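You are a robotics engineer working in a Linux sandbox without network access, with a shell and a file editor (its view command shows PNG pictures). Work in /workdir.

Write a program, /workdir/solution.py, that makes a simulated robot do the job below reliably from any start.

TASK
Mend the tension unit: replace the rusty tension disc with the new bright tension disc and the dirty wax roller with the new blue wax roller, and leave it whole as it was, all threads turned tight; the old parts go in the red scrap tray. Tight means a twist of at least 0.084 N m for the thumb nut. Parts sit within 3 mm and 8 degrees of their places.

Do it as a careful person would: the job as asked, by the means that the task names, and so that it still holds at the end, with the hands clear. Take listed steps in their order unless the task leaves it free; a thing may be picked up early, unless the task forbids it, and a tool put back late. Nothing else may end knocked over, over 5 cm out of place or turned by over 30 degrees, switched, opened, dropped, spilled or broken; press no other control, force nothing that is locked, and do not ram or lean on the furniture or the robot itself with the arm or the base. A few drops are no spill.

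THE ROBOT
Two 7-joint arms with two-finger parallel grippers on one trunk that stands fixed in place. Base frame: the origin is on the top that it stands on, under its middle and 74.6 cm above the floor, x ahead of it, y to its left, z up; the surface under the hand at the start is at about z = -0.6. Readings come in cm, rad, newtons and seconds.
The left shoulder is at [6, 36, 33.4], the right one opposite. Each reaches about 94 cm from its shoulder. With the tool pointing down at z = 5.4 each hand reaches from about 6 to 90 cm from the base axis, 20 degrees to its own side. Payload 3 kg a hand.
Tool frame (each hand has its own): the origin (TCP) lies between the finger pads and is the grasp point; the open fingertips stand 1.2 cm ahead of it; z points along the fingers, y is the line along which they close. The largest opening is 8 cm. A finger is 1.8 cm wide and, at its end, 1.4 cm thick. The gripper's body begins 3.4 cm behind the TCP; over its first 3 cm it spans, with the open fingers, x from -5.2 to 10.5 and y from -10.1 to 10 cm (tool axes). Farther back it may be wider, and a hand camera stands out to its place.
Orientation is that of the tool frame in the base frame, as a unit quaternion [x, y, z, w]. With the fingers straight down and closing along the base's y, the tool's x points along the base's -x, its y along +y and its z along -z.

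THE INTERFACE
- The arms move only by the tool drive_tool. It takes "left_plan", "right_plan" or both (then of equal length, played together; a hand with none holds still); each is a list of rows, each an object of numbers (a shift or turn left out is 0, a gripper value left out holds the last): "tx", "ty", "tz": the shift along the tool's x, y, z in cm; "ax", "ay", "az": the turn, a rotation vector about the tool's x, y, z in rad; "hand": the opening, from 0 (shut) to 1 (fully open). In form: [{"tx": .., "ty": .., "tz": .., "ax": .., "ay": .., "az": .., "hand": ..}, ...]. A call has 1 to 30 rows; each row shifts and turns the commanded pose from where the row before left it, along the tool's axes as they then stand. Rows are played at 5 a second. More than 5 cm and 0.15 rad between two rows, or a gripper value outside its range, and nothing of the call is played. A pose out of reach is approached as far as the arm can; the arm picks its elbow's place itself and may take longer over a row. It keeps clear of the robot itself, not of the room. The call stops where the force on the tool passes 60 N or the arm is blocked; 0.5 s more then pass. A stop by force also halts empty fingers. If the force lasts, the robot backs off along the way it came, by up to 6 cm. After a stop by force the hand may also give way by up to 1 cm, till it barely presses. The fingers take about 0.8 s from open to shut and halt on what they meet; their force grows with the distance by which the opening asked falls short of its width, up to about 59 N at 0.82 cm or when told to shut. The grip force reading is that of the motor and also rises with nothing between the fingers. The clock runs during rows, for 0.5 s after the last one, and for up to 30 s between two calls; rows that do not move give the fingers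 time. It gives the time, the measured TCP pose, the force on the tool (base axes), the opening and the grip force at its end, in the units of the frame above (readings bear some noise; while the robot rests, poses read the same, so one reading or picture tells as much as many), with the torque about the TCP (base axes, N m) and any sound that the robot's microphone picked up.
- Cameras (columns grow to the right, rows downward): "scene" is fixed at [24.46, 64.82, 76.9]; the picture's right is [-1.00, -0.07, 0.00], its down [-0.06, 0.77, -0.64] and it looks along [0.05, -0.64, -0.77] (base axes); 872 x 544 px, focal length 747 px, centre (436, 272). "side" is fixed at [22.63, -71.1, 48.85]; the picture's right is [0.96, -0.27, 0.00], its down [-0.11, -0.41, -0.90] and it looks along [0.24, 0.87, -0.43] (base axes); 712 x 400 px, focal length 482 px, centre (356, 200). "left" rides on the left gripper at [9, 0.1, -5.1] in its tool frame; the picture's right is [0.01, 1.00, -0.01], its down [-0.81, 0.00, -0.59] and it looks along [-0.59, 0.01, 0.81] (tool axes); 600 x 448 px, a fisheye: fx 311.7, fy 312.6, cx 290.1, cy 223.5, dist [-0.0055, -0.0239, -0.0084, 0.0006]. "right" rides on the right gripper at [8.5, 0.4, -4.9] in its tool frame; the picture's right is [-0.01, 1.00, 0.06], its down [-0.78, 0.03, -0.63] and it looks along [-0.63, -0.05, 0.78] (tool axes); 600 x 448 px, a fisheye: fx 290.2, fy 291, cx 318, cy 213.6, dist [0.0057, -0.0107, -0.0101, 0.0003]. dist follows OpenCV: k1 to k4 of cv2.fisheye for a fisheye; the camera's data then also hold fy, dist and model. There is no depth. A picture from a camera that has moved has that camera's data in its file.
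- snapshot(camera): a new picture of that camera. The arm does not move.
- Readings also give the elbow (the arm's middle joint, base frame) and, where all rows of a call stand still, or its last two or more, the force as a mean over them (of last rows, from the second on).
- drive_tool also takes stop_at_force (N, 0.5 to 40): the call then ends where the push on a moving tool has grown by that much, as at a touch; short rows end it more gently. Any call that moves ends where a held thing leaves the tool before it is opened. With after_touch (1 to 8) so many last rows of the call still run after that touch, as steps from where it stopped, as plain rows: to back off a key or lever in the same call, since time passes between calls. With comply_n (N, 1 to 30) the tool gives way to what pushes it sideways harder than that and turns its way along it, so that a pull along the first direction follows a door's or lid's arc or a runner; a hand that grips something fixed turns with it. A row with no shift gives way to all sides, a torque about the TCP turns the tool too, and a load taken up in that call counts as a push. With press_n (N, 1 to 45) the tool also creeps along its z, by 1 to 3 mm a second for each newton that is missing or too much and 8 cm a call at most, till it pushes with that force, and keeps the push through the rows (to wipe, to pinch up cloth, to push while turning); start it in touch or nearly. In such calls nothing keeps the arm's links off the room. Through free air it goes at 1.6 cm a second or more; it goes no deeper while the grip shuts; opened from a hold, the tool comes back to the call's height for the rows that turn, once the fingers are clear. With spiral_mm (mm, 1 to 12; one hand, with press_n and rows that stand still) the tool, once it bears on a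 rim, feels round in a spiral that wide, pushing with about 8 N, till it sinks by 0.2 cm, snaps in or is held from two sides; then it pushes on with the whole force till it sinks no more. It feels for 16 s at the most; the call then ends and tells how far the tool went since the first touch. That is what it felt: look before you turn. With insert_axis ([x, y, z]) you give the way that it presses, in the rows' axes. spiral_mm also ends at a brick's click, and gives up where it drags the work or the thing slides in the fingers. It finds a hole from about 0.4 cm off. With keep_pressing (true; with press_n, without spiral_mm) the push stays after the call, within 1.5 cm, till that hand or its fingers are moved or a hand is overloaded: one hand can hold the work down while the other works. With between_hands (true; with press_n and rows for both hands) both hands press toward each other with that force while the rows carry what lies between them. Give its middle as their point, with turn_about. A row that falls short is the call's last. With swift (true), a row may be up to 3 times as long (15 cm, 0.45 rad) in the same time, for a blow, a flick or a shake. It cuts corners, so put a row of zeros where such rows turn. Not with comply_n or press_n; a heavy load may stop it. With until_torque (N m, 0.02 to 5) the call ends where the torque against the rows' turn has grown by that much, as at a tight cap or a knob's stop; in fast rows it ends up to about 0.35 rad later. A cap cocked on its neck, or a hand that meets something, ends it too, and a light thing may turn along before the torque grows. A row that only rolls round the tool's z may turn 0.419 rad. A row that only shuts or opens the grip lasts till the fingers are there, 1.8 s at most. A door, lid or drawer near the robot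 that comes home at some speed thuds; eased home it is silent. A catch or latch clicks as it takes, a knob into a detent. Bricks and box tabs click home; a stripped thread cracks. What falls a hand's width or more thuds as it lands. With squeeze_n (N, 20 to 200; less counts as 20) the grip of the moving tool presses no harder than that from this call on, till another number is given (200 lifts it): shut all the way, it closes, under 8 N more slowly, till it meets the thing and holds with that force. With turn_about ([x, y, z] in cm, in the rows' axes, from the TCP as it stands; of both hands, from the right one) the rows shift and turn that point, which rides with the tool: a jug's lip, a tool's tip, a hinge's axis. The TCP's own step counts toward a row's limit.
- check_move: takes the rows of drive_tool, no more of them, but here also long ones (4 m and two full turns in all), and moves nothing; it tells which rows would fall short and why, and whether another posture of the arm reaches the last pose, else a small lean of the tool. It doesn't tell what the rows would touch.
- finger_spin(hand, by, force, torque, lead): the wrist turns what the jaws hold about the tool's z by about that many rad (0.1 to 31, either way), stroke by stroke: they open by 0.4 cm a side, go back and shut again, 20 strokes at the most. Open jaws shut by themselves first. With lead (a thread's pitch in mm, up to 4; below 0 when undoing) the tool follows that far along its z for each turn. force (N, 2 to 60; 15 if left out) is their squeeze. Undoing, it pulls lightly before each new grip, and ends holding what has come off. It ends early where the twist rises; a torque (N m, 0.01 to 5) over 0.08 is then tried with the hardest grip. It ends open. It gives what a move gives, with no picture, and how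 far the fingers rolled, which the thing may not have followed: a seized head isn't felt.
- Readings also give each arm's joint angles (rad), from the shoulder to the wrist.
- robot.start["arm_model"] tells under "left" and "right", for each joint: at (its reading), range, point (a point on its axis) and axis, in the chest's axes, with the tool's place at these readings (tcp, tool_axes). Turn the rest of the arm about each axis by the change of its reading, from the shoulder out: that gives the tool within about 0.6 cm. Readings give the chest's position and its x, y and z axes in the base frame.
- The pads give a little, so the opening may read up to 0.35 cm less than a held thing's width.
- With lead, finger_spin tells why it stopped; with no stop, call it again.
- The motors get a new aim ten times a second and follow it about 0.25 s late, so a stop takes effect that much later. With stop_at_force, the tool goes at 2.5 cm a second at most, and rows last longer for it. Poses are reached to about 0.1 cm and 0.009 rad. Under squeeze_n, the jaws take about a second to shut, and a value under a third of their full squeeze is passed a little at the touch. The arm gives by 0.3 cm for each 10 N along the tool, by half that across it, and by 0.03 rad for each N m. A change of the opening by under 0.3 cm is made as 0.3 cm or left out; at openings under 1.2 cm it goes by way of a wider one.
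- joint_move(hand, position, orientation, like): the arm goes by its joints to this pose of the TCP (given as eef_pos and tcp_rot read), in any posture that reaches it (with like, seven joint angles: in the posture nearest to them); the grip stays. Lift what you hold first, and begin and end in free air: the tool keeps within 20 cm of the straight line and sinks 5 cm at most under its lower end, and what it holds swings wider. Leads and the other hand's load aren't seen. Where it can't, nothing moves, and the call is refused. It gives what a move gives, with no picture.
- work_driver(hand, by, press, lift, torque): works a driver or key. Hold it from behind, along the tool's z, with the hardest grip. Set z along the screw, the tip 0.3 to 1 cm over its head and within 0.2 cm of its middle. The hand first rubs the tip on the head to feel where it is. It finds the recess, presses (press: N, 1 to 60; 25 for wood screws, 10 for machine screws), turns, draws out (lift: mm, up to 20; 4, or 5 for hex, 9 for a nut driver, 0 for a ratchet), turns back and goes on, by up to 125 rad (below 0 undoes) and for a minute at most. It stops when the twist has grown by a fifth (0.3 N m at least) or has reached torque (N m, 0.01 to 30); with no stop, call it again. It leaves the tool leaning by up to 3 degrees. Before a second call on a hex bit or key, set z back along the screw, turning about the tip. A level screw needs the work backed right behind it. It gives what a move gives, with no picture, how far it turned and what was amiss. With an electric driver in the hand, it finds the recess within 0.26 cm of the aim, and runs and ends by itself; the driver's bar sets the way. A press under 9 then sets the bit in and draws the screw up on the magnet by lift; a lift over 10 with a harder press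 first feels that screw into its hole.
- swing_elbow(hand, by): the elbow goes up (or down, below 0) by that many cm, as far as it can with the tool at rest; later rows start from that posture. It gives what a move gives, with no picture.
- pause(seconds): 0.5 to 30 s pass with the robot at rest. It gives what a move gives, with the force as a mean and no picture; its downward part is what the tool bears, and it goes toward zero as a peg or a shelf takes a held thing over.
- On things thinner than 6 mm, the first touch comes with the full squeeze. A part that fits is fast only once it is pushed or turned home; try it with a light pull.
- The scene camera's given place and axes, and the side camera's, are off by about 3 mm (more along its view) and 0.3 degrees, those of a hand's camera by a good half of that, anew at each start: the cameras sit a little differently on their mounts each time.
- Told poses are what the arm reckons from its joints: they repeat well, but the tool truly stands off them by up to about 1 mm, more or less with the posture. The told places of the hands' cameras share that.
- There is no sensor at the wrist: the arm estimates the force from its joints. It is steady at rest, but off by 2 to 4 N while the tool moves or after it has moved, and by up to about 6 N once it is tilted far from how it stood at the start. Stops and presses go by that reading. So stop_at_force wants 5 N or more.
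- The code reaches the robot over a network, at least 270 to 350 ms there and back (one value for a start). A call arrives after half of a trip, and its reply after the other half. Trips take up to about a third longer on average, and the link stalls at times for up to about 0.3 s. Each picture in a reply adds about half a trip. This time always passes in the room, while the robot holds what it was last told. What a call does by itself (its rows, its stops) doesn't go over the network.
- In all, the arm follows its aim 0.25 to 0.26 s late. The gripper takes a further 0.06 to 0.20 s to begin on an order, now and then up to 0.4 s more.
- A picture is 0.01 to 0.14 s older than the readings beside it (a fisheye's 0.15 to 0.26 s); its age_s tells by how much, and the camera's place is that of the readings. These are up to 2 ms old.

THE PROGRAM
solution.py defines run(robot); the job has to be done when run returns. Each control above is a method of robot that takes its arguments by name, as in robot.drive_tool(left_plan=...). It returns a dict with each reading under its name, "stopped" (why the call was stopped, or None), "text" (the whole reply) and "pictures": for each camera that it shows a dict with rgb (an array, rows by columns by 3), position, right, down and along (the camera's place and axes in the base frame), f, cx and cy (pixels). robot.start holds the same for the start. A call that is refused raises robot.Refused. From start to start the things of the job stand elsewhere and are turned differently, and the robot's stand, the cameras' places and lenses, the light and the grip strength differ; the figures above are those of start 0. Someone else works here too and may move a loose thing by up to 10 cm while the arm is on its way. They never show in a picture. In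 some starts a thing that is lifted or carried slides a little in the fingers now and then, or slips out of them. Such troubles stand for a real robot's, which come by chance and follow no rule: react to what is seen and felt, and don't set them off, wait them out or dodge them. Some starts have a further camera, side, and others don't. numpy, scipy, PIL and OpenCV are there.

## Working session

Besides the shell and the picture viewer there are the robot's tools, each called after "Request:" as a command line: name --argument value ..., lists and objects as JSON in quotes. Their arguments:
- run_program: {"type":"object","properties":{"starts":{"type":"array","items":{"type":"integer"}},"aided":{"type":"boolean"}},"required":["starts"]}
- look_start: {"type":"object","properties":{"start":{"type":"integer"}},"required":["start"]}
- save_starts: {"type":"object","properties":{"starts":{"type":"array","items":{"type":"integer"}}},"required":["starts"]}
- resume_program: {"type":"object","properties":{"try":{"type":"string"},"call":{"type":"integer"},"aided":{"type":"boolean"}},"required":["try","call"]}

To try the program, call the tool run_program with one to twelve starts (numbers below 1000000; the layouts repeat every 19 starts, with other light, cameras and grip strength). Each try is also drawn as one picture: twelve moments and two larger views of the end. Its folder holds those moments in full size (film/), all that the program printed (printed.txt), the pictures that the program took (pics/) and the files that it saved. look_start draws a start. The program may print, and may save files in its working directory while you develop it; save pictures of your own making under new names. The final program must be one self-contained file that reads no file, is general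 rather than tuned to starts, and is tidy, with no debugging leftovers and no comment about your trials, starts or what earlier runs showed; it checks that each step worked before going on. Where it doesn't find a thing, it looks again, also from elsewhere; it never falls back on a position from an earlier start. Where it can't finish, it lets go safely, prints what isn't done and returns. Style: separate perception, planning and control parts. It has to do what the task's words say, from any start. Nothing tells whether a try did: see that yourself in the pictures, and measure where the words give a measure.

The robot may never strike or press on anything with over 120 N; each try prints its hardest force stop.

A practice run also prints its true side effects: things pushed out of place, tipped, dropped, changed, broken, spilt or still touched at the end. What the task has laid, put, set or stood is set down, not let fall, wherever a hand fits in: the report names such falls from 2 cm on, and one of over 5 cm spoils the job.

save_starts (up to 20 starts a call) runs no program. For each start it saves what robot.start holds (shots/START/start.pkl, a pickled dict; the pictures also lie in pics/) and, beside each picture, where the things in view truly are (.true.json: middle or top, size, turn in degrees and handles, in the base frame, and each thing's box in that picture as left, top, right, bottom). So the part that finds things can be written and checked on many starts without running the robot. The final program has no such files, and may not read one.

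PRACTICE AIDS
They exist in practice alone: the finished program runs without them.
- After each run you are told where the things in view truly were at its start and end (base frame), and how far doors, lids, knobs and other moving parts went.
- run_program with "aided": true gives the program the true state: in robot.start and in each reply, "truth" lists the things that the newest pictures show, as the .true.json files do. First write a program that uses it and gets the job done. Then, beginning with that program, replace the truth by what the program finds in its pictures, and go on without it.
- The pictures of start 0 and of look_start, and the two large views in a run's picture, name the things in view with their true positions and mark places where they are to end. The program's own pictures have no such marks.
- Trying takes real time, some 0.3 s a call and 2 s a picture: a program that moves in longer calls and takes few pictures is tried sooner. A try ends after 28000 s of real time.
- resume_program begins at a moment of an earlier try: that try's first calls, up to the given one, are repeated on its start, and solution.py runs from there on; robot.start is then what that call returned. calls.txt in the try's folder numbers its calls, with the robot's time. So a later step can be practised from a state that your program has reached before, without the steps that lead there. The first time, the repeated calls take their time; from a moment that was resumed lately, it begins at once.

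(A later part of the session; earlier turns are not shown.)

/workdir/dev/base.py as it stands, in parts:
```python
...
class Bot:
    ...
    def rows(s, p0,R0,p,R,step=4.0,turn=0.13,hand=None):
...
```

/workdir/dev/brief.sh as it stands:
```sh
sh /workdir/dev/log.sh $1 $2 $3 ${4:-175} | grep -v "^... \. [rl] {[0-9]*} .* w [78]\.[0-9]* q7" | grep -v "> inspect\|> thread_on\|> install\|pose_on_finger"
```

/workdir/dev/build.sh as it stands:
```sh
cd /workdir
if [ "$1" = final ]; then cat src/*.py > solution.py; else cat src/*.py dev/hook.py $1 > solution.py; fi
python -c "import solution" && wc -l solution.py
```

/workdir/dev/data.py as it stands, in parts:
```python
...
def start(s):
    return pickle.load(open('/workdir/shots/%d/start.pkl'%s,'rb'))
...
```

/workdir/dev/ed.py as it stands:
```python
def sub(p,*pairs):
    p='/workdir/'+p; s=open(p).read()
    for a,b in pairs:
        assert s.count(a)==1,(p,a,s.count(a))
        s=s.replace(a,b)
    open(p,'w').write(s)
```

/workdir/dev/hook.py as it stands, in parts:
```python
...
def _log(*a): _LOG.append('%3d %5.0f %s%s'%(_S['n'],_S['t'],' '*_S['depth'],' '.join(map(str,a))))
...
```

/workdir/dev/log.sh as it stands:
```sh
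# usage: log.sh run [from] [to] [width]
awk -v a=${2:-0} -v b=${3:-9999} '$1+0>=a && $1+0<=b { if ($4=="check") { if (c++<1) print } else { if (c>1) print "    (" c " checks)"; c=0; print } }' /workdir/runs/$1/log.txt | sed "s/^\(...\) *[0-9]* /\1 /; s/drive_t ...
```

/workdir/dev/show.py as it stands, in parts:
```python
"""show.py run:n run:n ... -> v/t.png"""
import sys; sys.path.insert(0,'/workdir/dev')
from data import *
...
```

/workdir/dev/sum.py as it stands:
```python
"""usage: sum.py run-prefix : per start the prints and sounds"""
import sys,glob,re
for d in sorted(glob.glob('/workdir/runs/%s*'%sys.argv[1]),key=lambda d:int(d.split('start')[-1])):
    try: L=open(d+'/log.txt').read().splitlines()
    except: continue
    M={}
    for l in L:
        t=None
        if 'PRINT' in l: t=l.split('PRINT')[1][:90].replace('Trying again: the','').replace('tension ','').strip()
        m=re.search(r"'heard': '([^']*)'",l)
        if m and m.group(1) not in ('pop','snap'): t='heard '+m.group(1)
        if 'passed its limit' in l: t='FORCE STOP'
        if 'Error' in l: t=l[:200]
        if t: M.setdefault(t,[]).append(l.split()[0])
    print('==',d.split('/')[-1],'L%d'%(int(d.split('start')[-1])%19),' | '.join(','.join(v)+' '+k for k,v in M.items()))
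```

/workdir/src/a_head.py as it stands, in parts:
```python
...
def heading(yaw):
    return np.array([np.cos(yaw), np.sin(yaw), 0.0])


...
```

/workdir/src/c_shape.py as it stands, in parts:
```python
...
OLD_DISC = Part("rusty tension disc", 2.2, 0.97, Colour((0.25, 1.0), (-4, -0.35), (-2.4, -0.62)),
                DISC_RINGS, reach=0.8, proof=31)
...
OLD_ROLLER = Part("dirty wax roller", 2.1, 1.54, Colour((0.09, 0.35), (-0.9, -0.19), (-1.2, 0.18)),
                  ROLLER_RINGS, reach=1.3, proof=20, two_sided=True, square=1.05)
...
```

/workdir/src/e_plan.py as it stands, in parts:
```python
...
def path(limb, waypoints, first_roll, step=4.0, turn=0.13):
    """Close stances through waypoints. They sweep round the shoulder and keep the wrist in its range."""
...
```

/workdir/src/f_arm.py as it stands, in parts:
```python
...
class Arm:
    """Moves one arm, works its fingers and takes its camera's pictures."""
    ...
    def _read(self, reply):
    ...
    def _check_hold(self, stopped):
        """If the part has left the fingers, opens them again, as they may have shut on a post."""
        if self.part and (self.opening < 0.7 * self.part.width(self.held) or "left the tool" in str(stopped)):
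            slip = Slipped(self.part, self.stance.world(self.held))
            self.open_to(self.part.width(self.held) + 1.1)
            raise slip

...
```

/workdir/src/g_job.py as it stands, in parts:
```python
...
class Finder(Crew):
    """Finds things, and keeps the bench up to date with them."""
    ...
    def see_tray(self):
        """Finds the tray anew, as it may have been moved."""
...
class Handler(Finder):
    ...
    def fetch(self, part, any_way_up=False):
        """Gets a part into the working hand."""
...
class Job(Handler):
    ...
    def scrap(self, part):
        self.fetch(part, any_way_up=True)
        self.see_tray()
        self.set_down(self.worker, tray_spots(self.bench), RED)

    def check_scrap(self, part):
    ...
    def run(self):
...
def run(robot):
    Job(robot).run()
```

Request:
run_program --starts '[69,70,71,72,73,74,75,76]' --aided true

```text
start 69: the program ran to its end; ended at 1431 s after 540 calls; force stops 0; side effects: none; picture: runs/042_start69/film.png
truly, at the start (base frame, cm): bed disc middle [35.4, 5.3, 4.2], turned -91.0 degrees; bright tension disc middle [52.0, 15.1, 0.0], turned -156.0 degrees; tension weight middle [35.4, 5.3, 5.7], turned -91.0 degrees; blue wax roller middle [44.1, -2.6, 0.3], turned 154.0 degrees; thumb nut middle [35.4, 5.3, 7.8], turned -91.0 degrees; retaining cap middle [35.2, -4.5, 6.4], turned -91.0 degrees; rusty tension disc middle [35.4, 5.3, 5.0], turned -91.0 degrees; dirty wax roller middle [35.2, -4.5, 4.6], turned -91.0 degrees; scrap top [37.5, -29.5, -0.1], turned -78.0 degrees; leaflet middle [68.7, 0.5, 13.6], turned -89.0 degrees; red scrap tray middle [37.5, -29.5, 1.0], turned -78.0 degrees
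truly, at the end (base frame, cm): bed disc middle [35.4, 5.3, 4.2], turned -91.0 degrees; bright tension disc middle [35.4, 5.3, 5.0], turned -133.0 degrees; tension weight middle [35.4, 5.3, 5.7], turned -105.0 degrees; blue wax roller middle [35.2, -4.4, 4.6], turned 89.0 degrees; thumb nut middle [35.4, 5.3, 7.8], turned -174.0 degrees; retaining cap middle [35.2, -4.5, 6.4], turned -90.0 degrees; rusty tension disc middle [38.2, -32.2, 0.4], turned -106.0 degrees; dirty wax roller middle [36.9, -26.7, 0.7], turned -75.0 degrees; scrap top [37.6, -29.5, -0.1], turned -78.0 degrees; red scrap tray middle [37.6, -29.5, 1.0], turned -78.0 degrees
[539] The tension unit is mended.

start 70: the program ran to its end; ended at 1145 s after 440 calls; force stops 0; side effects: none; picture: runs/042_start70/film.png
truly, at the start (base frame, cm): bed disc middle [39.4, 19.4, 4.2], turned -95.0 degrees; bright tension disc middle [31.5, 6.3, 0.1], turned 133.0 degrees; tension weight middle [39.4, 19.4, 5.8], turned -95.0 degrees; blue wax roller middle [44.6, 38.2, 1.6], turned -143.0 degrees; thumb nut middle [39.4, 19.4, 7.9], turned -95.0 degrees; retaining cap middle [38.5, 9.7, 6.5], turned -95.0 degrees; rusty tension disc middle [39.4, 19.4, 5.1], turned -95.0 degrees; dirty wax roller middle [38.5, 9.7, 4.7], turned -95.0 degrees; scrap top [37.6, -15.5, 0.0], turned -101.0 degrees; leaflet middle [63.3, 3.3, 14.0], turned -95.0 degrees; red scrap tray middle [37.6, -15.5, 1.1], turned -101.0 degrees
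truly, at the end (base frame, cm): bed disc middle [39.4, 19.4, 4.2], turned -95.0 degrees; bright tension disc middle [39.4, 19.4, 5.1], turned -152.0 degrees; tension weight middle [39.4, 19.4, 5.8], turned -94.0 degrees; blue wax roller middle [38.6, 9.7, 4.7], turned 175.0 degrees; thumb nut middle [39.4, 19.4, 7.9], turned 137.0 degrees; retaining cap middle [38.5, 9.7, 6.5], turned -95.0 degrees; rusty tension disc middle [37.2, -18.3, 0.5], turned -145.0 degrees; dirty wax roller middle [38.3, -12.8, 0.8], turned -110.0 degrees; scrap top [37.6, -15.5, 0.0], turned -101.0 degrees
[439] The tension unit is mended.

start 71: the program ran to its end; ended at 1161 s after 355 calls; force stops 0; side effects: tu cap on the floor; picture: runs/042_start71/film.png
truly, at the start (base frame, cm): bed disc middle [32.5, 19.6, 4.3], turned -86.0 degrees; bright tension disc middle [27.0, 58.9, 0.3], turned 36.0 degrees; tension weight middle [32.5, 19.6, 5.8], turned -86.0 degrees; blue wax roller middle [40.0, 35.8, 0.6], turned 52.0 degrees; thumb nut middle [32.5, 19.6, 7.9], turned -86.0 degrees; retaining cap middle [33.1, 10.3, 6.5], turned -86.0 degrees; rusty tension disc middle [32.5, 19.6, 5.1], turned -86.0 degrees; dirty wax roller middle [33.1, 10.3, 4.8], turned -86.0 degrees; scrap top [36.7, -16.4, 0.3], turned -88.0 degrees; leaflet middle [60.3, 25.0, 13.2], turned -73.0 degrees; red scrap tray middle [36.7, -16.4, 1.3], turned -88.0 degrees
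truly, at the end (base frame, cm): bed disc middle [32.5, 19.6, 4.3], turned -86.0 degrees; bright tension disc middle [32.5, 19.7, 5.1], turned -131.0 degrees; tension weight middle [32.5, 19.6, 5.8], turned -84.0 degrees; blue wax roller middle [40.0, 35.8, 0.6], turned 52.0 degrees; thumb nut middle [32.5, 19.6, 7.9], turned -100.0 degrees; retaining cap middle [117.9, 43.4, -72.7], turned -112.0 degrees; rusty tension disc middle [36.7, -13.8, 0.7], turned -13.0 degrees; dirty wax roller middle [33.1, 10.2, 4.8], turned -86.0 degrees; scrap top [36.7, -16.4, 0.3], turned -88.0 degrees
[354] Stopped, as the retaining cap is not to be found. Not done: take the cap off; scrap the dirty roller; fit the

start 72: the program ran to its end; ended at 1171 s after 424 calls; force stops 0; side effects: tu disc old was dropped, not set down; picture: runs/042_start72/film.png
truly, at the start (base frame, cm): bed disc middle [28.0, 17.2, 4.5], turned -86.0 degrees; bright tension disc middle [37.4, 22.3, 0.3], turned -129.0 degrees; tension weight middle [28.0, 17.2, 6.1], turned -86.0 degrees; blue wax roller middle [25.7, 41.3, 1.8], turned -142.0 degrees; thumb nut middle [28.0, 17.2, 8.2], turned -86.0 degrees; retaining cap middle [28.6, 7.4, 6.8], turned -86.0 degrees; rusty tension disc middle [28.0, 17.2, 5.3], turned -86.0 degrees; dirty wax roller middle [28.6, 7.4, 4.9], turned -86.0 degrees; scrap top [33.2, -16.0, 0.2], turned -95.0 degrees; leaflet middle [57.9, 13.1, 13.6], turned -81.0 degrees; red scrap tray middle [33.2, -16.0, 1.3], turned -95.0 degrees
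truly, at the end (base frame, cm): bed disc middle [28.0, 17.2, 4.5], turned -87.0 degrees; bright tension disc middle [27.9, 17.3, 5.3], turned 151.0 degrees; tension weight middle [28.0, 17.2, 6.1], turned -76.0 degrees; blue wax roller middle [28.6, 7.4, 4.9], turned -178.0 degrees; thumb nut middle [28.0, 17.2, 8.2], turned -145.0 degrees; retaining cap middle [28.6, 7.4, 6.8], turned -87.0 degrees; rusty tension disc middle [32.9, -18.9, 0.7], turned -133.0 degrees; dirty wax roller middle [33.5, -13.2, 1.0], turned -100.0 degrees; scrap top [33.2, -16.0, 0.2], turned -95.0 degrees
[423] The tension unit is mended.

start 73: the program ran to its end; ended at 1399 s after 490 calls; force stops 0; side effects: none; picture: runs/042_start73/film.png
truly, at the start (base frame, cm): bed disc middle [36.9, 10.9, 4.5], turned -86.0 degrees; bright tension disc middle [40.5, 37.3, 1.6], turned -12.0 degrees; tension weight middle [36.9, 10.9, 6.0], turned -86.0 degrees; blue wax roller middle [27.3, 14.9, 0.7], turned -157.0 degrees; thumb nut middle [36.9, 10.9, 8.1], turned -86.0 degrees; retaining cap middle [37.5, 1.2, 6.7], turned -86.0 degrees; rusty tension disc middle [36.9, 10.9, 5.3], turned -86.0 degrees; dirty wax roller middle [37.5, 1.2, 4.9], turned -86.0 degrees; scrap top [39.0, -22.9, 0.3], turned -91.0 degrees; leaflet middle [59.2, 11.3, 12.9], turned -90.0 degrees; red scrap tray middle [39.0, -22.9, 1.4], turned -91.0 degrees
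truly, at the end (base frame, cm): bed disc middle [36.9, 10.8, 4.5], turned -86.0 degrees; bright tension disc middle [36.9, 10.8, 5.3], turned -105.0 degrees; tension weight middle [36.8, 10.8, 6.0], turned -85.0 degrees; blue wax roller middle [37.5, 1.2, 4.9], turned -89.0 degrees; thumb nut middle [36.9, 10.9, 8.1], turned -125.0 degrees; retaining cap middle [37.5, 1.2, 6.7], turned -168.0 degrees; rusty tension disc middle [39.0, -25.7, 0.8], turned -119.0 degrees; dirty wax roller middle [38.8, -20.0, 1.1], turned -86.0 degrees; scrap top [39.0, -22.9, 0.3], turned -91.0 degrees; red scrap tray middle [39.0, -22.9, 1.4], turned -91.0 degrees
[489] The tension unit is mended.

start 74: the program ran to its end; ended at 1267 s after 461 calls; force stops 0; side effects: none; picture: runs/042_start74/film.png
truly, at the start (base frame, cm): bed disc middle [35.2, 15.2, 4.2], turned -94.0 degrees; bright tension disc middle [44.8, 2.7, 0.1], turned -168.0 degrees; tension weight middle [35.2, 15.2, 5.8], turned -94.0 degrees; blue wax roller middle [29.4, 22.0, 0.4], turned -47.0 degrees; thumb nut middle [35.2, 15.2, 7.9], turned -94.0 degrees; retaining cap middle [34.4, 5.5, 6.5], turned -94.0 degrees; rusty tension disc middle [35.2, 15.2, 5.1], turned -94.0 degrees; dirty wax roller middle [34.4, 5.5, 4.7], turned -94.0 degrees; scrap top [35.0, -19.7, 0.0], turned -87.0 degrees; leaflet middle [67.1, 6.1, 12.8], turned -97.0 degrees; red scrap tray middle [35.0, -19.7, 1.0], turned -87.0 degrees
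truly, at the end (base frame, cm): 
[460] The tension unit is mended.

start 75: the program ran to its end; ended at 1270 s after 474 calls; force stops 0; side effects: tu wax old was dropped, not set down; picture: runs/042_start75/film.png
truly, at the start (base frame, cm): bed disc middle [33.2, 16.5, 4.2], turned -88.0 degrees; bright tension disc middle [36.4, 37.1, 1.3], turned 143.0 degrees; tension weight middle [33.2, 16.5, 5.7], turned -88.0 degrees; blue wax roller middle [34.5, 43.1, 1.6], turned 156.0 degrees; thumb nut middle [33.2, 16.5, 7.8], turned -88.0 degrees; retaining cap middle [33.5, 6.9, 6.4], turned -88.0 degrees; rusty tension disc middle [33.2, 16.5, 5.0], turned -88.0 degrees; dirty wax roller middle [33.5, 6.9, 4.6], turned -88.0 degrees; scrap top [38.3, -15.6, 0.1], turned -98.0 degrees; leaflet middle [59.4, 18.0, 12.6], turned -73.0 degrees; red scrap tray middle [38.3, -15.6, 1.2], turned -98.0 degrees
truly, at the end (base frame, cm): bed disc middle [33.1, 16.5, 4.2], turned -88.0 degrees; bright tension disc middle [33.2, 16.5, 5.0], turned 53.0 degrees; tension weight middle [33.2, 16.4, 5.7], turned -88.0 degrees; blue wax roller middle [33.5, 6.9, 4.6], turned 92.0 degrees; thumb nut middle [33.2, 16.5, 7.8], turned 139.0 degrees; retaining cap middle [33.5, 6.9, 6.4], turned -88.0 degrees; rusty tension disc middle [38.6, -12.9, 0.5], turned -120.0 degrees; dirty wax roller middle [37.9, -18.4, 0.8], turned -105.0 degrees; scrap top [38.3, -15.6, 0.1], turned -98.0 degrees
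[473] The tension unit is mended.

start 76: the program ran to its end; ended at 1225 s after 427 calls; force stops 0; side effects: none; picture: runs/042_start76/film.png
truly, at the start (base frame, cm): bed disc middle [25.2, 17.2, 4.0], turned -84.0 degrees; bright tension disc middle [30.7, 27.4, -0.1], turned 121.0 degrees; tension weight middle [25.2, 17.2, 5.5], turned -84.0 degrees; blue wax roller middle [19.0, 12.2, 0.2], turned -160.0 degrees; thumb nut middle [25.2, 17.2, 7.6], turned -84.0 degrees; retaining cap middle [26.2, 7.6, 6.2], turned -84.0 degrees; rusty tension disc middle [25.2, 17.2, 4.8], turned -84.0 degrees; dirty wax roller middle [26.2, 7.6, 4.4], turned -84.0 degrees; scrap top [30.8, -14.3, -0.2], turned -67.0 degrees; leaflet middle [57.1, 2.9, 12.0], turned -78.0 degrees; red scrap tray middle [30.8, -14.3, 0.8], turned -67.0 degrees
truly, at the end (base frame, cm): bed disc middle [25.2, 17.2, 4.0], turned -84.0 degrees; bright tension disc middle [25.2, 17.2, 4.8], turned 29.0 degrees; tension weight middle [25.2, 17.1, 5.5], turned -85.0 degrees; blue wax roller middle [26.2, 7.7, 4.4], turned 93.0 degrees; thumb nut middle [25.2, 17.2, 7.6], turned 165.0 degrees; retaining cap middle [26.2, 7.6, 6.2], turned 173.0 degrees; rusty tension disc middle [29.8, -11.8, 0.3], turned -85.0 degrees; dirty wax roller middle [31.9, -16.9, 0.5], turned -70.0 degrees; scrap top [30.8, -14.3, -0.2], turned -67.0 degrees
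[426] The tension unit is mended.
```

```bash
cd /workdir; python dev/sum.py 042
```

```text
== 042_start69 L12 67 DROP weight | 70 weight slipped out of the fingers. | 120 fingers did not close on the rusty disc. | 162 rusty disc lay under the weight. | 205 DROP bright disc | 206 heard thud | 208 bright disc slipped out of the fingers. | 375 DROP dirty wax roller | 378 dirty wax roller slipped out of the fingers. | 425 DROP blue wax roller | 428 blue wax roller slipped out of the fingers. | 475 DROP retaining cap | 478 retaining cap slipped out of the fingers. | 539 The unit is mended.
== 042_start70 L13 67 DROP weight | 70 weight slipped out of the fingers. | 114 DROP rusty disc | 115 heard thud | 117 rusty disc slipped out of the fingers. | 251 DROP retaining cap | 254 retaining cap slipped out of the fingers. | 287 DROP dirty wax roller | 290 dirty wax roller slipped out of the fingers. | 439 The unit is mended.
== 042_start71 L14 46 DROP thumb nut | 47 heard thud | 49 thumb nut slipped out of the fingers. | 79 DROP weight | 82 weight slipped out of the fingers. | 120 DROP rusty disc | 123 rusty disc slipped out of the fingers. | 193 DROP bright disc | 196 bright disc slipped out of the fingers. | 307 DROP retaining cap | 310 heard thud, thud | 310 retaining cap slipped out of the fingers. | 354 Stopped, as the retaining cap is not to be found. Not done: take the cap off; scrap the d
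== 042_start72 L15 61 DROP weight | 64 weight slipped out of the fingers. | 106 DROP rusty disc | 107 heard thud | 109 rusty disc slipped out of the fingers. | 277 DROP dirty wax roller | 280 dirty wax roller slipped out of the fingers. | 423 The unit is mended.
== 042_start73 L16 93 DROP rusty disc | 96 rusty disc slipped out of the fingers. | 137 DROP bright disc | 140 bright disc slipped out of the fingers. | 210 DROP weight | 213 weight slipped out of the fingers. | 293 DROP retaining cap | 296 retaining cap slipped out of the fingers. | 329 DROP dirty wax roller | 332 dirty wax roller slipped out of the fingers. | 489 The unit is mended.
== 042_start74 L17 45 DROP thumb nut | 48 thumb nut slipped out of the fingers. | 111 DROP rusty disc | 112,273,309 heard thud | 114 rusty disc slipped out of the fingers. | 127 rusty disc is not to be seen where it was. | 272 DROP retaining cap | 275 retaining cap slipped out of the fingers. | 308 DROP dirty wax roller | 311 dirty wax roller slipped out of the fingers. | 352 blue wax roller is not to be seen where it was. | 365 DROP blue wax roller | 368 blue wax roller slipped out of the fingers. | 460 The unit is mended.
== 042_start75 L18 82 DROP rusty disc | 85 rusty disc slipped out of the fingers. | 170 DROP bright disc | 171,310 heard thud | 173 bright disc slipped out of the fingers. | 309 DROP dirty wax roller | 312 dirty wax roller slipped out of the fingers. | 353 DROP blue wax roller | 356 blue wax roller slipped out of the fingers. | 473 The unit is mended.
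== 042_start76 L0 61 DROP weight | 64 weight slipped out of the fingers. | 131 DROP bright disc | 134 bright disc slipped out of the fingers. | 215 DROP thumb nut | 218 thumb nut slipped out of the fingers. | 267 DROP retaining cap | 270 retaining cap slipped out of the fingers. | 332 DROP blue wax roller | 333 heard thud | 335 blue wax roller slipped out of the fingers. | 426 The unit is mended.
```

```bash
cd /workdir && sh dev/brief.sh 042_start72 104 140 170 | grep -v "pose_at.*e[0-9] \|pose_at.*e[12][0-9])" ; echo; sh dev/brief.sh 042_start75 308 345 170 | grep -v "pose_at" ; echo; sh dev/brief.sh 042_start71 305 316 170
```

```text
105 = in_hand rusty disc was [0.09 0. 0.79] now P([0.09 0.01 0.71] ax[-0.01 0.01 -1. ] q0.49 e52) TRUE [ 0.05 -0.02 0.76] t25
106 PRINT DROP rusty disc
107 . r {3} [35.56 -13.93 18.5] F [0.6 -1.2 2.0] Tz -0.04 w 5.03 q7 -0.042 {head pan tilt: [0.129 1.122] heard: thud}
108 . r {2} [35.55 -13.94 18.49] F [0.6 -1.4 1.9] Tz -0.05 w 0.0 q7 -0.042 {head pan tilt: [0.129 1.122]}
109 . r {2} [35.55 -13.94 18.49] F [0.6 -1.5 1.9] Tz -0.05 w 5.61 q7 -0.042 {head pan tilt: [0.129 1.122]}
109 PRINT Trying again: the rusty disc slipped out of the fingers.
109 > scrap rusty disc
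112 = pose_at rusty disc P([ 29.67 -18.46 0.98] ax[-0.01 -0.02 1. ] q0.67 e82) TRUE [29.6 -18.6 0.7] t0 y-146.0 @112
112 = pose_at rusty disc P([ 35.32 -14.21 1.34] ax[ 0.09 -0.02 -1. ] q0.00 e-0) TRUE [29.6 -18.6 0.7] t0 y-146.0 @112
118 = pose_at rusty disc P([ 29.58 -18.55 0.76] ax[-0.03 -0.01 1. ] q0.59 e65) TRUE [29.6 -18.6 0.7] t0 y-146.0 @118
118 = inspect (P([ 29.58 -18.55 0.76] ax[0. 0. 1.] q0.59 e65),(V115,V118)) TRUE [29.6 -18.6 0.7] t0 y-146.0 @118
119 > reach_for right rusty disc S([ 30.14 -18.39 1.54] yaw0.26 z[-0.21 -0.06])
120 . r {7} [30.73 -18.28 12.85] F [1.0 -2.0 -0.2] Tz -0.15 w 6.09 q7 0.04 {head pan tilt: [0.129 1.122]}
121 . r {22 saf: 10} [30.84 -18.21 4.23] F [-0.2 -1.7 0.4] Tz -0.09 w 5.19 q7 0.417 {head pan tilt: [0.129 1.122]}
123 . r {24 saf: 6.0} [30.25 -18.34 1.62] F [0.6 -1.8 2.8] Tz -0.05 w 5.19 q7 0.574 row 24: touch {head pan tilt: [0.129 1.122]}
124 = reach_for P([ 29.58 -18.55 0.76] ax[-0. -0. 1.] q0.57 e62) TRUE [29.6 -18.6 0.7] t0 y-146.0 @124
124 > take right rusty disc
125 . r {3 squeeze_n: 30} [30.26 -18.33 1.62] F [0.7 -1.7 1.9] Tz -0.07 w 4.31 q7 0.572 {head pan tilt: [0.129 1.122]}
126 . r {7} [30.61 -18.24 12.81] F [1.3 -0.4 -1.4] Tz -0.12 w 4.31 q7 0.035 {head pan tilt: [0.129 1.122]}
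126 > see_tray
128 . r {7} [36.32 -14.49 20.88] F [0.6 -1.9 1.9] Tz -0.07 w 4.31 q7 -0.009 {head pan tilt: [0.129 1.122]}
130 = in_hand rusty disc was [0.49 0. 0.99] now P([ 0.49 -0. 0.95] ax[ 0.22 -0. -0.97] q0.50 e54) TRUE [ 0.4 -0.01 1.02] t13
132 . r {6} [33.62 -18.5 12.82] F [-0.9 -0.2 -0.2] Tz 0.0 w 4.31 q7 -0.115 {head pan tilt: [0.129 1.122]}
133 = in_hand rusty disc was [ 0.49 -0. 0.95] now P([ 0.49 -0. 0.9 ] ax[ 0.23 -0. -0.97] q0.54 e61) TRUE [ 0.43 -0.09 1.03] t0
134 . r {5} [33.56 -18.52 5.15] F [0.5 -1.3 0.9] Tz -0.08 w 4.31 q7 0.286 {head pan tilt: [0.129 1.122]}
135 . r {12 saf: 6.0} [33.59 -18.52 2.27] F [1.2 -1.1 1.3] Tz 0.03 w 4.31 q7 0.415 {head pan tilt: [0.129 1.122]}
136 . r {14 saf: 6.0} [33.61 -18.51 1.63] F [1.6 0.6 1.6] Tz -0.03 w 4.31 q7 0.45 row 9: touch {head pan tilt: [0.129 1.122]}
138 . r {2} [33.51 -18.49 1.62] F [2.3 0.3 1.3] Tz -0.12 w 5.4 q7 0.452 {head pan tilt: [0.129 1.122]}
139 . r {3} [33.99 -18.3 4.01] F [1.9 -1.2 0.3] Tz -0.23 w 5.4 q7 0.351 {head pan tilt: [0.129 1.122]}

308 = in_hand dirty wax roller was [0.03 0. 0.63] now P([0.03 0.01 0.55] ax[-0.01 0.01 -1. ] q0.72 e55) TRUE [ 0.09 -0.03 0.57] t25
309 PRINT DROP dirty wax roller
310 . r {9} [37.79 -18.44 12.39] F [-1.1 -0.6 -0.1] Tz 0.16 w 4.78 q7 -0.209 {heard: thud}
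311 . r {2} [37.8 -18.42 12.38] F [-1.2 -0.5 -0.1] Tz 0.16 w 0.0 q7 -0.209 
312 . r {2} [37.79 -18.42 12.38] F [-1.2 -0.5 -0.2] Tz 0.15 w 5.29 q7 -0.209 
312 PRINT Trying again: the dirty wax roller slipped out of the fingers.
312 > scrap dirty wax roller
318 = inspect (P([ 38.13 -17.69 0.8 ] ax[0. 0. 1.] q0.83 e60),(V315,V318)) TRUE [38.1 -17.7 0.8] t0 y-106.0 @318
319 > reach_for right dirty wax roller S([ 38.13 -17.69 1.48] yaw0.79 z[-0. -0.])
320 . r {5} [38.1 -17.67 12.39] F [-1.7 -0.2 -0.3] Tz 0.02 w 5.95 q7 -0.194 
321 . r {21 saf: 10} [38.15 -17.65 4.23] F [-2.3 0.1 0.5] Tz 0.1 w 5.59 q7 -0.625 
323 . r {23 saf: 6.0} [38.17 -17.68 1.46] F [-1.9 -1.8 -0.3] Tz 0.18 w 5.59 q7 -0.688 
323 = reach_for P([ 38.13 -17.7 0.8 ] ax[-0. -0. 1.] q0.81 e61) TRUE [38.1 -17.7 0.8] t0 y-106.0 @323
323 > take right dirty wax roller
324 . r {3 squeeze_n: 30} [38.17 -17.67 1.47] F [-1.9 -1.6 -0.3] Tz 0.19 w 4.1 q7 -0.688 
325 . r {7} [38.09 -17.68 12.35] F [-1.3 -2.0 -0.3] Tz 0.04 w 4.1 q7 -0.171 
325 > see_tray
327 . r {9} [41.5 -13.21 20.39] F [0.9 -0.8 0.2] Tz 0.13 w 4.1 q7 -0.003 
329 = in_hand dirty wax roller was [0.04 0. 0.66] now P([0.04 0.01 0.56] ax[-0.01 0. -1. ] q0.71 e55) TRUE [0.08 0. 0.65] t25
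331 . r {9} [37.99 -18.37 12.38] F [0.2 -0.1 -0.3] Tz 0.17 w 4.1 q7 -0.175 
332 = in_hand dirty wax roller was [0.04 0.01 0.56] now P([0.04 0.02 0.56] ax[-0.01 0. -1. ] q0.71 e55) TRUE [ 0.03 -0.03 0.64] t1
333 . r {4} [37.92 -18.47 4.94] F [-1.1 -0.8 0.7] Tz 0.12 w 4.1 q7 -0.696 
334 . r {12 saf: 6.0} [37.92 -18.45 2.02] F [-0.9 0.5 -0.4] Tz 0.04 w 4.1 q7 -0.831 
335 . r {14 saf: 6.0} [37.91 -18.39 1.45] F [-2.6 0.1 -1.2] Tz 0.08 w 4.1 q7 -0.852 row 8: touch 
337 . r {2} [37.91 -18.39 1.44] F [-2.4 0.3 -1.5] Tz 0.08 w 5.2 q7 -0.852 
338 . r {3} [37.9 -18.43 3.93] F [-2.0 -0.8 -1.2] Tz 0.12 w 5.2 q7 -0.744 
340 . r {6} [37.88 -18.43 12.38] F [-1.0 -0.2 -2.5] Tz 0.04 w 5.2 q7 -0.154 
341 . r {12} [36.04 -45.1 35.99] F [-1.7 -1.1 -1.3] Tz 0.2 w 5.2 q7 0.145 

305 . r {3} [33.17 10.31 12.45] F [-1.4 -1.0 -1.3] Tz -0.13 w 2.7 q7 0.115 
305 > lay_aside right
306 = in_hand retaining cap was [0.06 0. 0.65] now P([0.06 0.03 0.63] ax[-0.04 0.01 -1. ] q0.76 e28) TRUE [0.04 0.07 0.74] t0
307 PRINT DROP retaining cap
308 . r {5} [41.88 8.93 12.51] F [-1.3 0.5 0.1] Tz 0.12 w 3.4 q7 0.162 
309 . r {2} [41.87 8.94 12.51] F [-1.5 0.4 0.0] Tz 0.11 w 0.0 q7 0.162 
310 . r {2} [41.87 8.94 12.51] F [-1.5 0.5 -0.1] Tz 0.11 w 3.89 q7 0.162 {heard: thud thud}
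310 PRINT Trying again: the retaining cap slipped out of the fingers.
310 > remove retaining cap
313 = pose_at retaining cap P([31.5 21.1 2.7] ax[ 0.16 -0.46 -0.88] q0.50 e21) TRUE [117.6 42.6 -72.7] t90 y-112.0 @313
313 = pose_at retaining cap P([41.47 9.07 0.38] ax[0.02 0.01 1. ] q0.00 e-0) TRUE [117.6 42.6 -72.7] t90 y-112.0 @313
316 = pose_at retaining cap P([31.83 20.69 3.39] ax[-0.2 0.48 0.86] q0.51 e15) TRUE [117.9 43.4 -72.7] t90 y-112.0 @316
316 = pose_at retaining cap P([41.59 8.7 0.57] ax[ 0.08 -0.03 1. ] q0.00 e-0) TRUE [117.9 43.4 -72.7] t90 y-112.0 @316
```

```bash
cd /workdir && cat > /tmp/e.py <<'EOF'
import sys; sys.path.insert(0,'/workdir/dev')
from ed import sub
sub('src/g_job.py',
('''        self.fetch(part, any_way_up=True)
        self.see_tray()
''','''        self.see_tray()
        self.fetch(part, any_way_up=True)
'''))
EOF
python /tmp/e.py
cat > dev/x_drop2.py <<'EOF'
import random as _rnd
_drive=Arm.drive; _DROPS={OLD_DISC:1,OLD_ROLLER:1}
def _drive2(s,rows,**o):
    if s.part and not o and len(rows)>=3 and s.part not in _DROPS and not any('hand' in r for r in rows) and _R.random()<0.2:
        _DROPS[s.part]=1; k=_R.randrange(0,min(len(rows),28)-2); part=s.part
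        rr=[dict(r) for r in rows[:k+3]]; rr[k]['hand']=min(1,(s.opening+0.7)/8)
        _log('PRINT DROP',part.name)
        s._read(s.robot.drive_tool(**{s.hand+'_plan':rr}))
        s._read(s.robot.drive_tool(**{s.hand+'_plan':[{'hand':0.0},{}]}))
        s._check_hold('left the tool')
    return _drive(s,rows,**o)
Arm.drive=_drive2
_see=Finder.see_tray; _N=[0]
def _see2(s):
    _see(s)
    key=(OLD_DISC in s.bench.fitted, OLD_ROLLER in s.bench.fitted)
    if s.worker.part is None and key[1] and key not in _N:
        _N.append(key); d=_R.uniform(2,9)*heading(_R.uniform(0,6.3)); s.bench.tray.middle=s.bench.tray.middle+d; _log('PRINT TRAYSHIFT',d)
Finder.see_tray=_see2
def _experiment(job):
    global _R
    _R=_rnd.Random(int(job.worker.robot.start['pictures']['right']['rgb'].sum()))
    job.run()
EOF
sh dev/build.sh dev/x_drop2.py
```

```text
1924 solution.py
```

Request:
run_program --starts '[77,78,79,80,81,82,83,84]' --aided true

```text
start 77: the program ran to its end; ended at 1483 s after 544 calls; force stops 0; side effects: none; picture: runs/043_start77/film.png
truly, at the start (base frame, cm): bed disc middle [38.3, 23.3, 4.6], turned -91.0 degrees; bright tension disc middle [43.5, 51.9, 1.6], turned 39.0 degrees; tension weight middle [38.3, 23.3, 6.1], turned -91.0 degrees; blue wax roller middle [49.0, 31.4, 0.7], turned -109.0 degrees; thumb nut middle [38.3, 23.3, 8.3], turned -91.0 degrees; retaining cap middle [38.2, 13.6, 6.8], turned -91.0 degrees; rusty tension disc middle [38.3, 23.3, 5.4], turned -91.0 degrees; dirty wax roller middle [38.2, 13.6, 5.0], turned -91.0 degrees; scrap top [40.8, -10.7, 0.4], turned -84.0 degrees; red scrap tray middle [40.8, -10.7, 1.5], turned -84.0 degrees; leaflet middle [67.7, 27.4, 14.2], turned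 -84.0 degrees
truly, at the end (base frame, cm): bed disc middle [38.4, 23.4, 4.6], turned -90.0 degrees; bright tension disc middle [38.3, 23.3, 5.4], turned -136.0 degrees; tension weight middle [38.3, 23.3, 6.1], turned -106.0 degrees; blue wax roller middle [38.2, 13.6, 5.0], turned -91.0 degrees; thumb nut middle [38.3, 23.3, 8.3], turned 100.0 degrees; retaining cap middle [38.2, 13.6, 6.8], turned 21.0 degrees; rusty tension disc middle [39.8, -8.1, 0.8], turned -104.0 degrees; dirty wax roller middle [41.3, -13.5, 1.1], turned -90.0 degrees; scrap top [40.9, -10.7, 0.4], turned -84.0 degrees
[543] The tension unit is mended.

start 78: the program ran to its end; ended at 1169 s after 433 calls; force stops 0; side effects: none; picture: runs/043_start78/film.png
truly, at the start (base frame, cm): bed disc middle [34.4, 9.9, 4.5], turned -92.0 degrees; bright tension disc middle [50.8, 34.9, 0.4], turned 107.0 degrees; tension weight middle [34.4, 9.9, 6.1], turned -92.0 degrees; blue wax roller middle [28.0, 5.6, 0.7], turned -132.0 degrees; thumb nut middle [34.4, 9.9, 8.2], turned -92.0 degrees; retaining cap middle [34.1, 0.0, 6.8], turned -92.0 degrees; rusty tension disc middle [34.4, 9.9, 5.4], turned -92.0 degrees; dirty wax roller middle [34.1, 0.0, 5.0], turned -92.0 degrees; scrap top [32.8, -24.7, 0.2], turned -86.0 degrees; leaflet middle [60.0, -8.3, 14.1], turned -84.0 degrees; red scrap tray middle [32.8, -24.7, 1.3], turned -86.0 degrees
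truly, at the end (base frame, cm): bed disc middle [34.5, 9.8, 4.5], turned -92.0 degrees; bright tension disc middle [34.4, 9.8, 5.4], turned -16.0 degrees; tension weight middle [34.4, 9.8, 6.1], turned -107.0 degrees; blue wax roller middle [34.1, 0.0, 5.0], turned -93.0 degrees; thumb nut middle [34.4, 9.9, 8.2], turned 170.0 degrees; retaining cap middle [34.1, 0.0, 6.8], turned -60.0 degrees; rusty tension disc middle [32.6, -21.8, 0.7], turned -92.0 degrees; dirty wax roller middle [33.0, -27.6, 1.0], turned -92.0 degrees; scrap top [32.8, -24.7, 0.2], turned -86.0 degrees; red scrap tray middle [32.8, -24.7, 1.3], turned -86.0 degrees
[432] The tension unit is mended.

start 79: the program ran to its end; ended at 1141 s after 405 calls; force stops 0; side effects: none; picture: runs/043_start79/film.png
truly, at the start (base frame, cm): bed disc middle [36.0, 13.1, 4.1], turned -91.0 degrees; bright tension disc middle [17.5, 26.6, 0.2], turned -59.0 degrees; tension weight middle [36.0, 13.1, 5.6], turned -91.0 degrees; blue wax roller middle [46.5, 8.3, 0.5], turned -151.0 degrees; thumb nut middle [36.0, 13.1, 7.6], turned -91.0 degrees; retaining cap middle [35.8, 3.9, 6.3], turned -91.0 degrees; rusty tension disc middle [36.0, 13.1, 4.9], turned -91.0 degrees; dirty wax roller middle [35.8, 3.9, 4.6], turned -91.0 degrees; scrap top [36.4, -20.0, 0.2], turned -79.0 degrees; leaflet middle [63.4, 1.4, 12.7], turned -92.0 degrees; red scrap tray middle [36.4, -20.0, 1.4], turned -79.0 degrees
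truly, at the end (base frame, cm): bed disc middle [36.0, 13.2, 4.1], turned -80.0 degrees; bright tension disc middle [36.0, 13.1, 4.9], turned -104.0 degrees; tension weight middle [36.0, 13.1, 5.6], turned -92.0 degrees; blue wax roller middle [35.8, 3.9, 4.6], turned 180.0 degrees; thumb nut middle [36.0, 13.1, 7.6], turned 131.0 degrees; retaining cap middle [35.8, 3.9, 6.3], turned -61.0 degrees; rusty tension disc middle [36.1, -17.2, 0.6], turned -85.0 degrees; dirty wax roller middle [37.0, -22.8, 0.9], turned -76.0 degrees; scrap top [36.5, -20.0, 0.2], turned -79.0 degrees; red scrap tray middle [36.5, -20.0, 1.4], turned -79.0 degrees
[404] The tension unit is mended.

start 80: the program ran to its end; ended at 1282 s after 469 calls; force stops 0; side effects: none; picture: runs/043_start80/film.png
truly, at the start (base frame, cm): bed disc middle [36.4, 18.9, 4.0], turned -97.0 degrees; bright tension disc middle [41.6, 50.1, 1.0], turned -149.0 degrees; tension weight middle [36.4, 18.9, 5.6], turned -97.0 degrees; blue wax roller middle [42.8, 21.1, 0.1], turned 70.0 degrees; thumb nut middle [36.4, 18.9, 7.8], turned -97.0 degrees; retaining cap middle [35.3, 8.9, 6.3], turned -97.0 degrees; rusty tension disc middle [36.4, 18.9, 4.9], turned -97.0 degrees; dirty wax roller middle [35.3, 8.9, 4.5], turned -97.0 degrees; scrap top [36.3, -14.8, -0.3], turned -105.0 degrees; leaflet middle [60.4, 20.1, 12.5], turned -93.0 degrees; red scrap tray middle [36.3, -14.8, 0.9], turned -105.0 degrees
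truly, at the end (base frame, cm): bed disc middle [36.4, 18.9, 4.0], turned -97.0 degrees; bright tension disc middle [36.4, 18.9, 4.9], turned 27.0 degrees; tension weight middle [36.4, 18.9, 5.6], turned -96.0 degrees; blue wax roller middle [35.3, 9.0, 4.5], turned 172.0 degrees; thumb nut middle [36.4, 18.9, 7.8], turned 166.0 degrees; retaining cap middle [35.3, 9.0, 6.5], turned -111.0 degrees; rusty tension disc middle [37.3, -11.7, 0.2], turned -112.0 degrees; dirty wax roller middle [37.5, -17.0, 0.5], turned -51.0 degrees; scrap top [36.3, -14.8, -0.3], turned -105.0 degrees
[468] The tension unit is mended.

start 81: the program ran to its end; ended at 2114 s after 421 calls; force stops 0; side effects: none; picture: runs/043_start81/film.png
truly, at the start (base frame, cm): bed disc middle [34.9, 16.1, 3.6], turned -89.0 degrees; bright tension disc middle [33.6, 31.0, 0.4], turned 47.0 degrees; tension weight middle [34.9, 16.1, 5.2], turned -89.0 degrees; blue wax roller middle [46.3, 40.3, -0.2], turned 166.0 degrees; thumb nut middle [34.9, 16.1, 7.3], turned -89.0 degrees; retaining cap middle [35.1, 6.4, 5.9], turned -89.0 degrees; rusty tension disc middle [34.9, 16.1, 4.5], turned -89.0 degrees; dirty wax roller middle [35.1, 6.4, 4.1], turned -89.0 degrees; scrap top [38.2, -19.4, -0.5], turned -76.0 degrees; leaflet middle [61.7, 4.7, 13.3], turned -77.0 degrees; red scrap tray middle [38.2, -19.4, 0.5], turned -76.0 degrees
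truly, at the end (base frame, cm): bed disc middle [34.9, 16.0, 3.6], turned -93.0 degrees; bright tension disc middle [34.9, 16.1, 4.5], turned 17.0 degrees; tension weight middle [34.9, 16.0, 5.2], turned -150.0 degrees; blue wax roller middle [46.3, 40.3, -0.2], turned 166.0 degrees; thumb nut middle [34.9, 16.1, 7.9], turned -91.0 degrees; retaining cap middle [35.1, 6.4, 5.9], turned -89.0 degrees; rusty tension disc middle [37.7, -16.7, -0.1], turned -75.0 degrees; dirty wax roller middle [35.1, 6.4, 4.1], turned -89.0 degrees; scrap top [38.3, -19.3, -0.5], turned -76.0 degrees; red scrap tray middle [38.3, -19.3, 0.5], turned -76.0 degrees
[419] Stopped, as the thumb nut does not come off. Not done: screw the thumb nut tight; take the cap off; scrap the

start 82: the program ran to its end; ended at 1298 s after 456 calls; force stops 0; side effects: none; picture: runs/043_start82/film.png
truly, at the start (base frame, cm): bed disc middle [40.0, 19.8, 3.6], turned -96.0 degrees; bright tension disc middle [27.7, 23.7, -0.5], turned 153.0 degrees; tension weight middle [40.0, 19.8, 5.2], turned -96.0 degrees; blue wax roller middle [47.9, 52.3, 0.9], turned -160.0 degrees; thumb nut middle [40.0, 19.8, 7.3], turned -96.0 degrees; retaining cap middle [39.0, 10.2, 5.9], turned -96.0 degrees; rusty tension disc middle [40.0, 19.8, 4.4], turned -96.0 degrees; dirty wax roller middle [39.0, 10.2, 4.1], turned -96.0 degrees; scrap top [37.3, -16.5, -0.6], turned -83.0 degrees; leaflet middle [63.3, 6.0, 12.3], turned -82.0 degrees; red scrap tray middle [37.3, -16.5, 0.5], turned -83.0 degrees
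truly, at the end (base frame, cm): bed disc middle [39.9, 19.8, 3.6], turned -96.0 degrees; bright tension disc middle [40.0, 19.7, 4.4], turned 135.0 degrees; tension weight middle [40.0, 19.7, 5.2], turned -102.0 degrees; blue wax roller middle [39.0, 10.1, 4.1], turned -96.0 degrees; thumb nut middle [40.0, 19.8, 7.2], turned 112.0 degrees; retaining cap middle [39.0, 10.2, 5.9], turned -97.0 degrees; rusty tension disc middle [36.6, -13.7, -0.1], turned -97.0 degrees; dirty wax roller middle [35.0, -19.6, 0.2], turned -97.0 degrees; scrap top [36.9, -16.4, -0.6], turned -83.0 degrees
[455] The tension unit is mended.

start 83: the program ran to its end; ended at 1398 s after 568 calls; force stops 0; side effects: none; picture: runs/043_start83/film.png
truly, at the start (base frame, cm): bed disc middle [34.4, 17.4, 4.5], turned -95.0 degrees; bright tension disc middle [24.4, 18.5, 0.3], turned 12.0 degrees; tension weight middle [34.4, 17.4, 6.1], turned -95.0 degrees; blue wax roller middle [32.2, 48.9, 1.2], turned -89.0 degrees; thumb nut middle [34.4, 17.4, 8.3], turned -95.0 degrees; retaining cap middle [33.5, 7.5, 6.8], turned -95.0 degrees; rusty tension disc middle [34.4, 17.4, 5.4], turned -95.0 degrees; dirty wax roller middle [33.5, 7.5, 5.0], turned -95.0 degrees; scrap top [33.0, -18.8, 0.2], turned -114.0 degrees; leaflet middle [58.0, 3.5, 12.7], turned -101.0 degrees; red scrap tray middle [33.0, -18.8, 1.4], turned -114.0 degrees
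truly, at the end (base frame, cm): bed disc middle [31.9, 15.3, 5.6], turned -83.0 degrees; bright tension disc middle [34.4, 17.3, 4.7], turned 44.0 degrees; tension weight middle [21.5, 0.4, 0.9], turned -95.0 degrees; blue wax roller middle [32.2, 48.9, 1.2], turned -89.0 degrees; thumb nut middle [22.4, 9.4, 0.4], turned -113.0 degrees; retaining cap middle [33.5, 7.5, 6.8], turned -95.0 degrees; rusty tension disc middle [34.0, -15.9, 0.7], turned 133.0 degrees; dirty wax roller middle [33.5, 7.5, 5.0], turned -95.0 degrees; scrap top [33.0, -18.8, 0.2], turned -114.0 degrees; red scrap tray middle [33.0, -18.8, 1.4], turned -114.0 degrees
[567] Stopped, as the bright tension disc does not sit in its place. Not done: fit the new disc; put the weight back

start 84: the program ran to its end; ended at 1399 s after 497 calls; force stops 0; side effects: none; picture: runs/043_start84/film.png
truly, at the start (base frame, cm): bed disc middle [36.6, 15.6, 4.4], turned -88.0 degrees; bright tension disc middle [22.8, 29.9, 0.2], turned -154.0 degrees; tension weight middle [36.6, 15.6, 6.0], turned -88.0 degrees; blue wax roller middle [47.1, 41.2, 0.5], turned 92.0 degrees; thumb nut middle [36.6, 15.6, 8.1], turned -88.0 degrees; retaining cap middle [37.0, 5.7, 6.7], turned -88.0 degrees; rusty tension disc middle [36.6, 15.6, 5.2], turned -88.0 degrees; dirty wax roller middle [37.0, 5.7, 4.8], turned -88.0 degrees; scrap top [38.1, -17.7, 0.0], turned -95.0 degrees; leaflet middle [63.7, 8.6, 14.0], turned -73.0 degrees; red scrap tray middle [38.1, -17.7, 1.1], turned -95.0 degrees
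truly, at the end (base frame, cm): bed disc middle [36.6, 15.6, 4.4], turned -88.0 degrees; bright tension disc middle [36.7, 15.6, 5.2], turned 146.0 degrees; tension weight middle [36.7, 15.6, 6.0], turned -75.0 degrees; blue wax roller middle [37.0, 5.7, 4.8], turned 92.0 degrees; thumb nut middle [36.6, 15.6, 8.1], turned -136.0 degrees; retaining cap middle [37.0, 5.7, 6.7], turned -91.0 degrees; rusty tension disc middle [38.3, -15.0, 0.5], turned -102.0 degrees; dirty wax roller middle [37.9, -20.6, 0.8], turned -102.0 degrees; scrap top [38.1, -17.7, 0.0], turned -95.0 degrees; red scrap tray middle [38.1, -17.7, 1.1], turned -95.0 degrees
[496] The tension unit is mended.
```

```bash
cd /workdir; python dev/sum.py 043 | sed 's/| [0-9,]* [a-z ]* slipped out of the fingers. //g'
```

```text
== 043_start77 L1 48 DROP thumb nut | 49,174,303 heard thud | 100 TRAYSHIFT [-2.58 -5.1   0.  ] | 116 rusty disc met something on the way down. | 173 DROP bright disc | 218 weight is not to be seen where it was. | 302 DROP retaining cap | 336 TRAYSHIFT [-6.5  -0.35  0.  ] | 347 spot for the dirty wax roller is taken. | 407 DROP blue wax roller | 543 The unit is mended.
== 043_start78 L2 80 TRAYSHIFT [-0.86  8.14  0.  ] | 93 spot for the rusty disc is taken. | 147 DROP bright disc | 148 heard thud | 277 TRAYSHIFT [ 5.08 -6.06  0.  ] | 291 dirty wax roller met something on the way down. | 318 DROP blue wax roller | 369 DROP retaining cap | 432 The unit is mended.
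== 043_start79 L3 45 DROP thumb nut | 81 DROP weight | 115 TRAYSHIFT [8.57 1.56 0.  ] | 128 spot for the rusty disc is taken. | 253 DROP retaining cap | 287 TRAYSHIFT [-1.34  7.53  0.  ] | 298 spot for the dirty wax roller is taken. | 404 The unit is mended.
== 043_start80 L4 48 DROP thumb nut | 81 DROP weight | 115 TRAYSHIFT [1.76 5.68 0.  ] | 178 DROP bright disc | 328 DROP retaining cap | 362 TRAYSHIFT [2.   0.47 0.  ] | 468 The unit is mended.
== 043_start81 L5 71 DROP weight | 72 heard thud | 105 TRAYSHIFT [7.08 4.52 0.  ] | 118 spot for the rusty disc is taken. | 161 bright disc did not go on its post as it was held. | 245 DROP thumb nut | 267,286,305,324,343,362,381,400,419 thumb nut does not come off. | 419 Stopped, as the thumb nut does not come off. Not done: screw the thumb nut tight; take th
== 043_start82 L6 80 TRAYSHIFT [-2.98 -2.39  0.  ] | 96 rusty disc met something on the way down. | 129 DROP bright disc | 222 DROP thumb nut | 223 heard thud | 288 TRAYSHIFT [-2.21 -0.29  0.  ] | 320 DROP blue wax roller | 393 DROP retaining cap | 455 The unit is mended.
== 043_start83 L7 61 DROP weight | 95 TRAYSHIFT [-3.76 -2.24  0.  ] | 101 fingers did not close on the rusty disc. | 104 TRAYSHIFT [0.09 2.2  0.  ] | 124 rusty disc is not to be seen where it was. | 164 DROP bright disc | 198,244,290,336,382,428,474,520,567 bright disc does not sit in its place. | 567 Stopped, as the bright disc does not sit in its place. Not done: fit the new disc
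== 043_start84 L8 64 DROP weight | 98 TRAYSHIFT [-0.28 -4.68  0.  ] | 104 fingers did not close on the rusty disc. | 107 TRAYSHIFT [ 4.76 -2.01  0.  ] | 149 rusty disc lay under the weight. | 189 DROP bright disc | 268 DROP thumb nut | 363 DROP blue wax roller | 436 DROP retaining cap | 496 The unit is mended.
```

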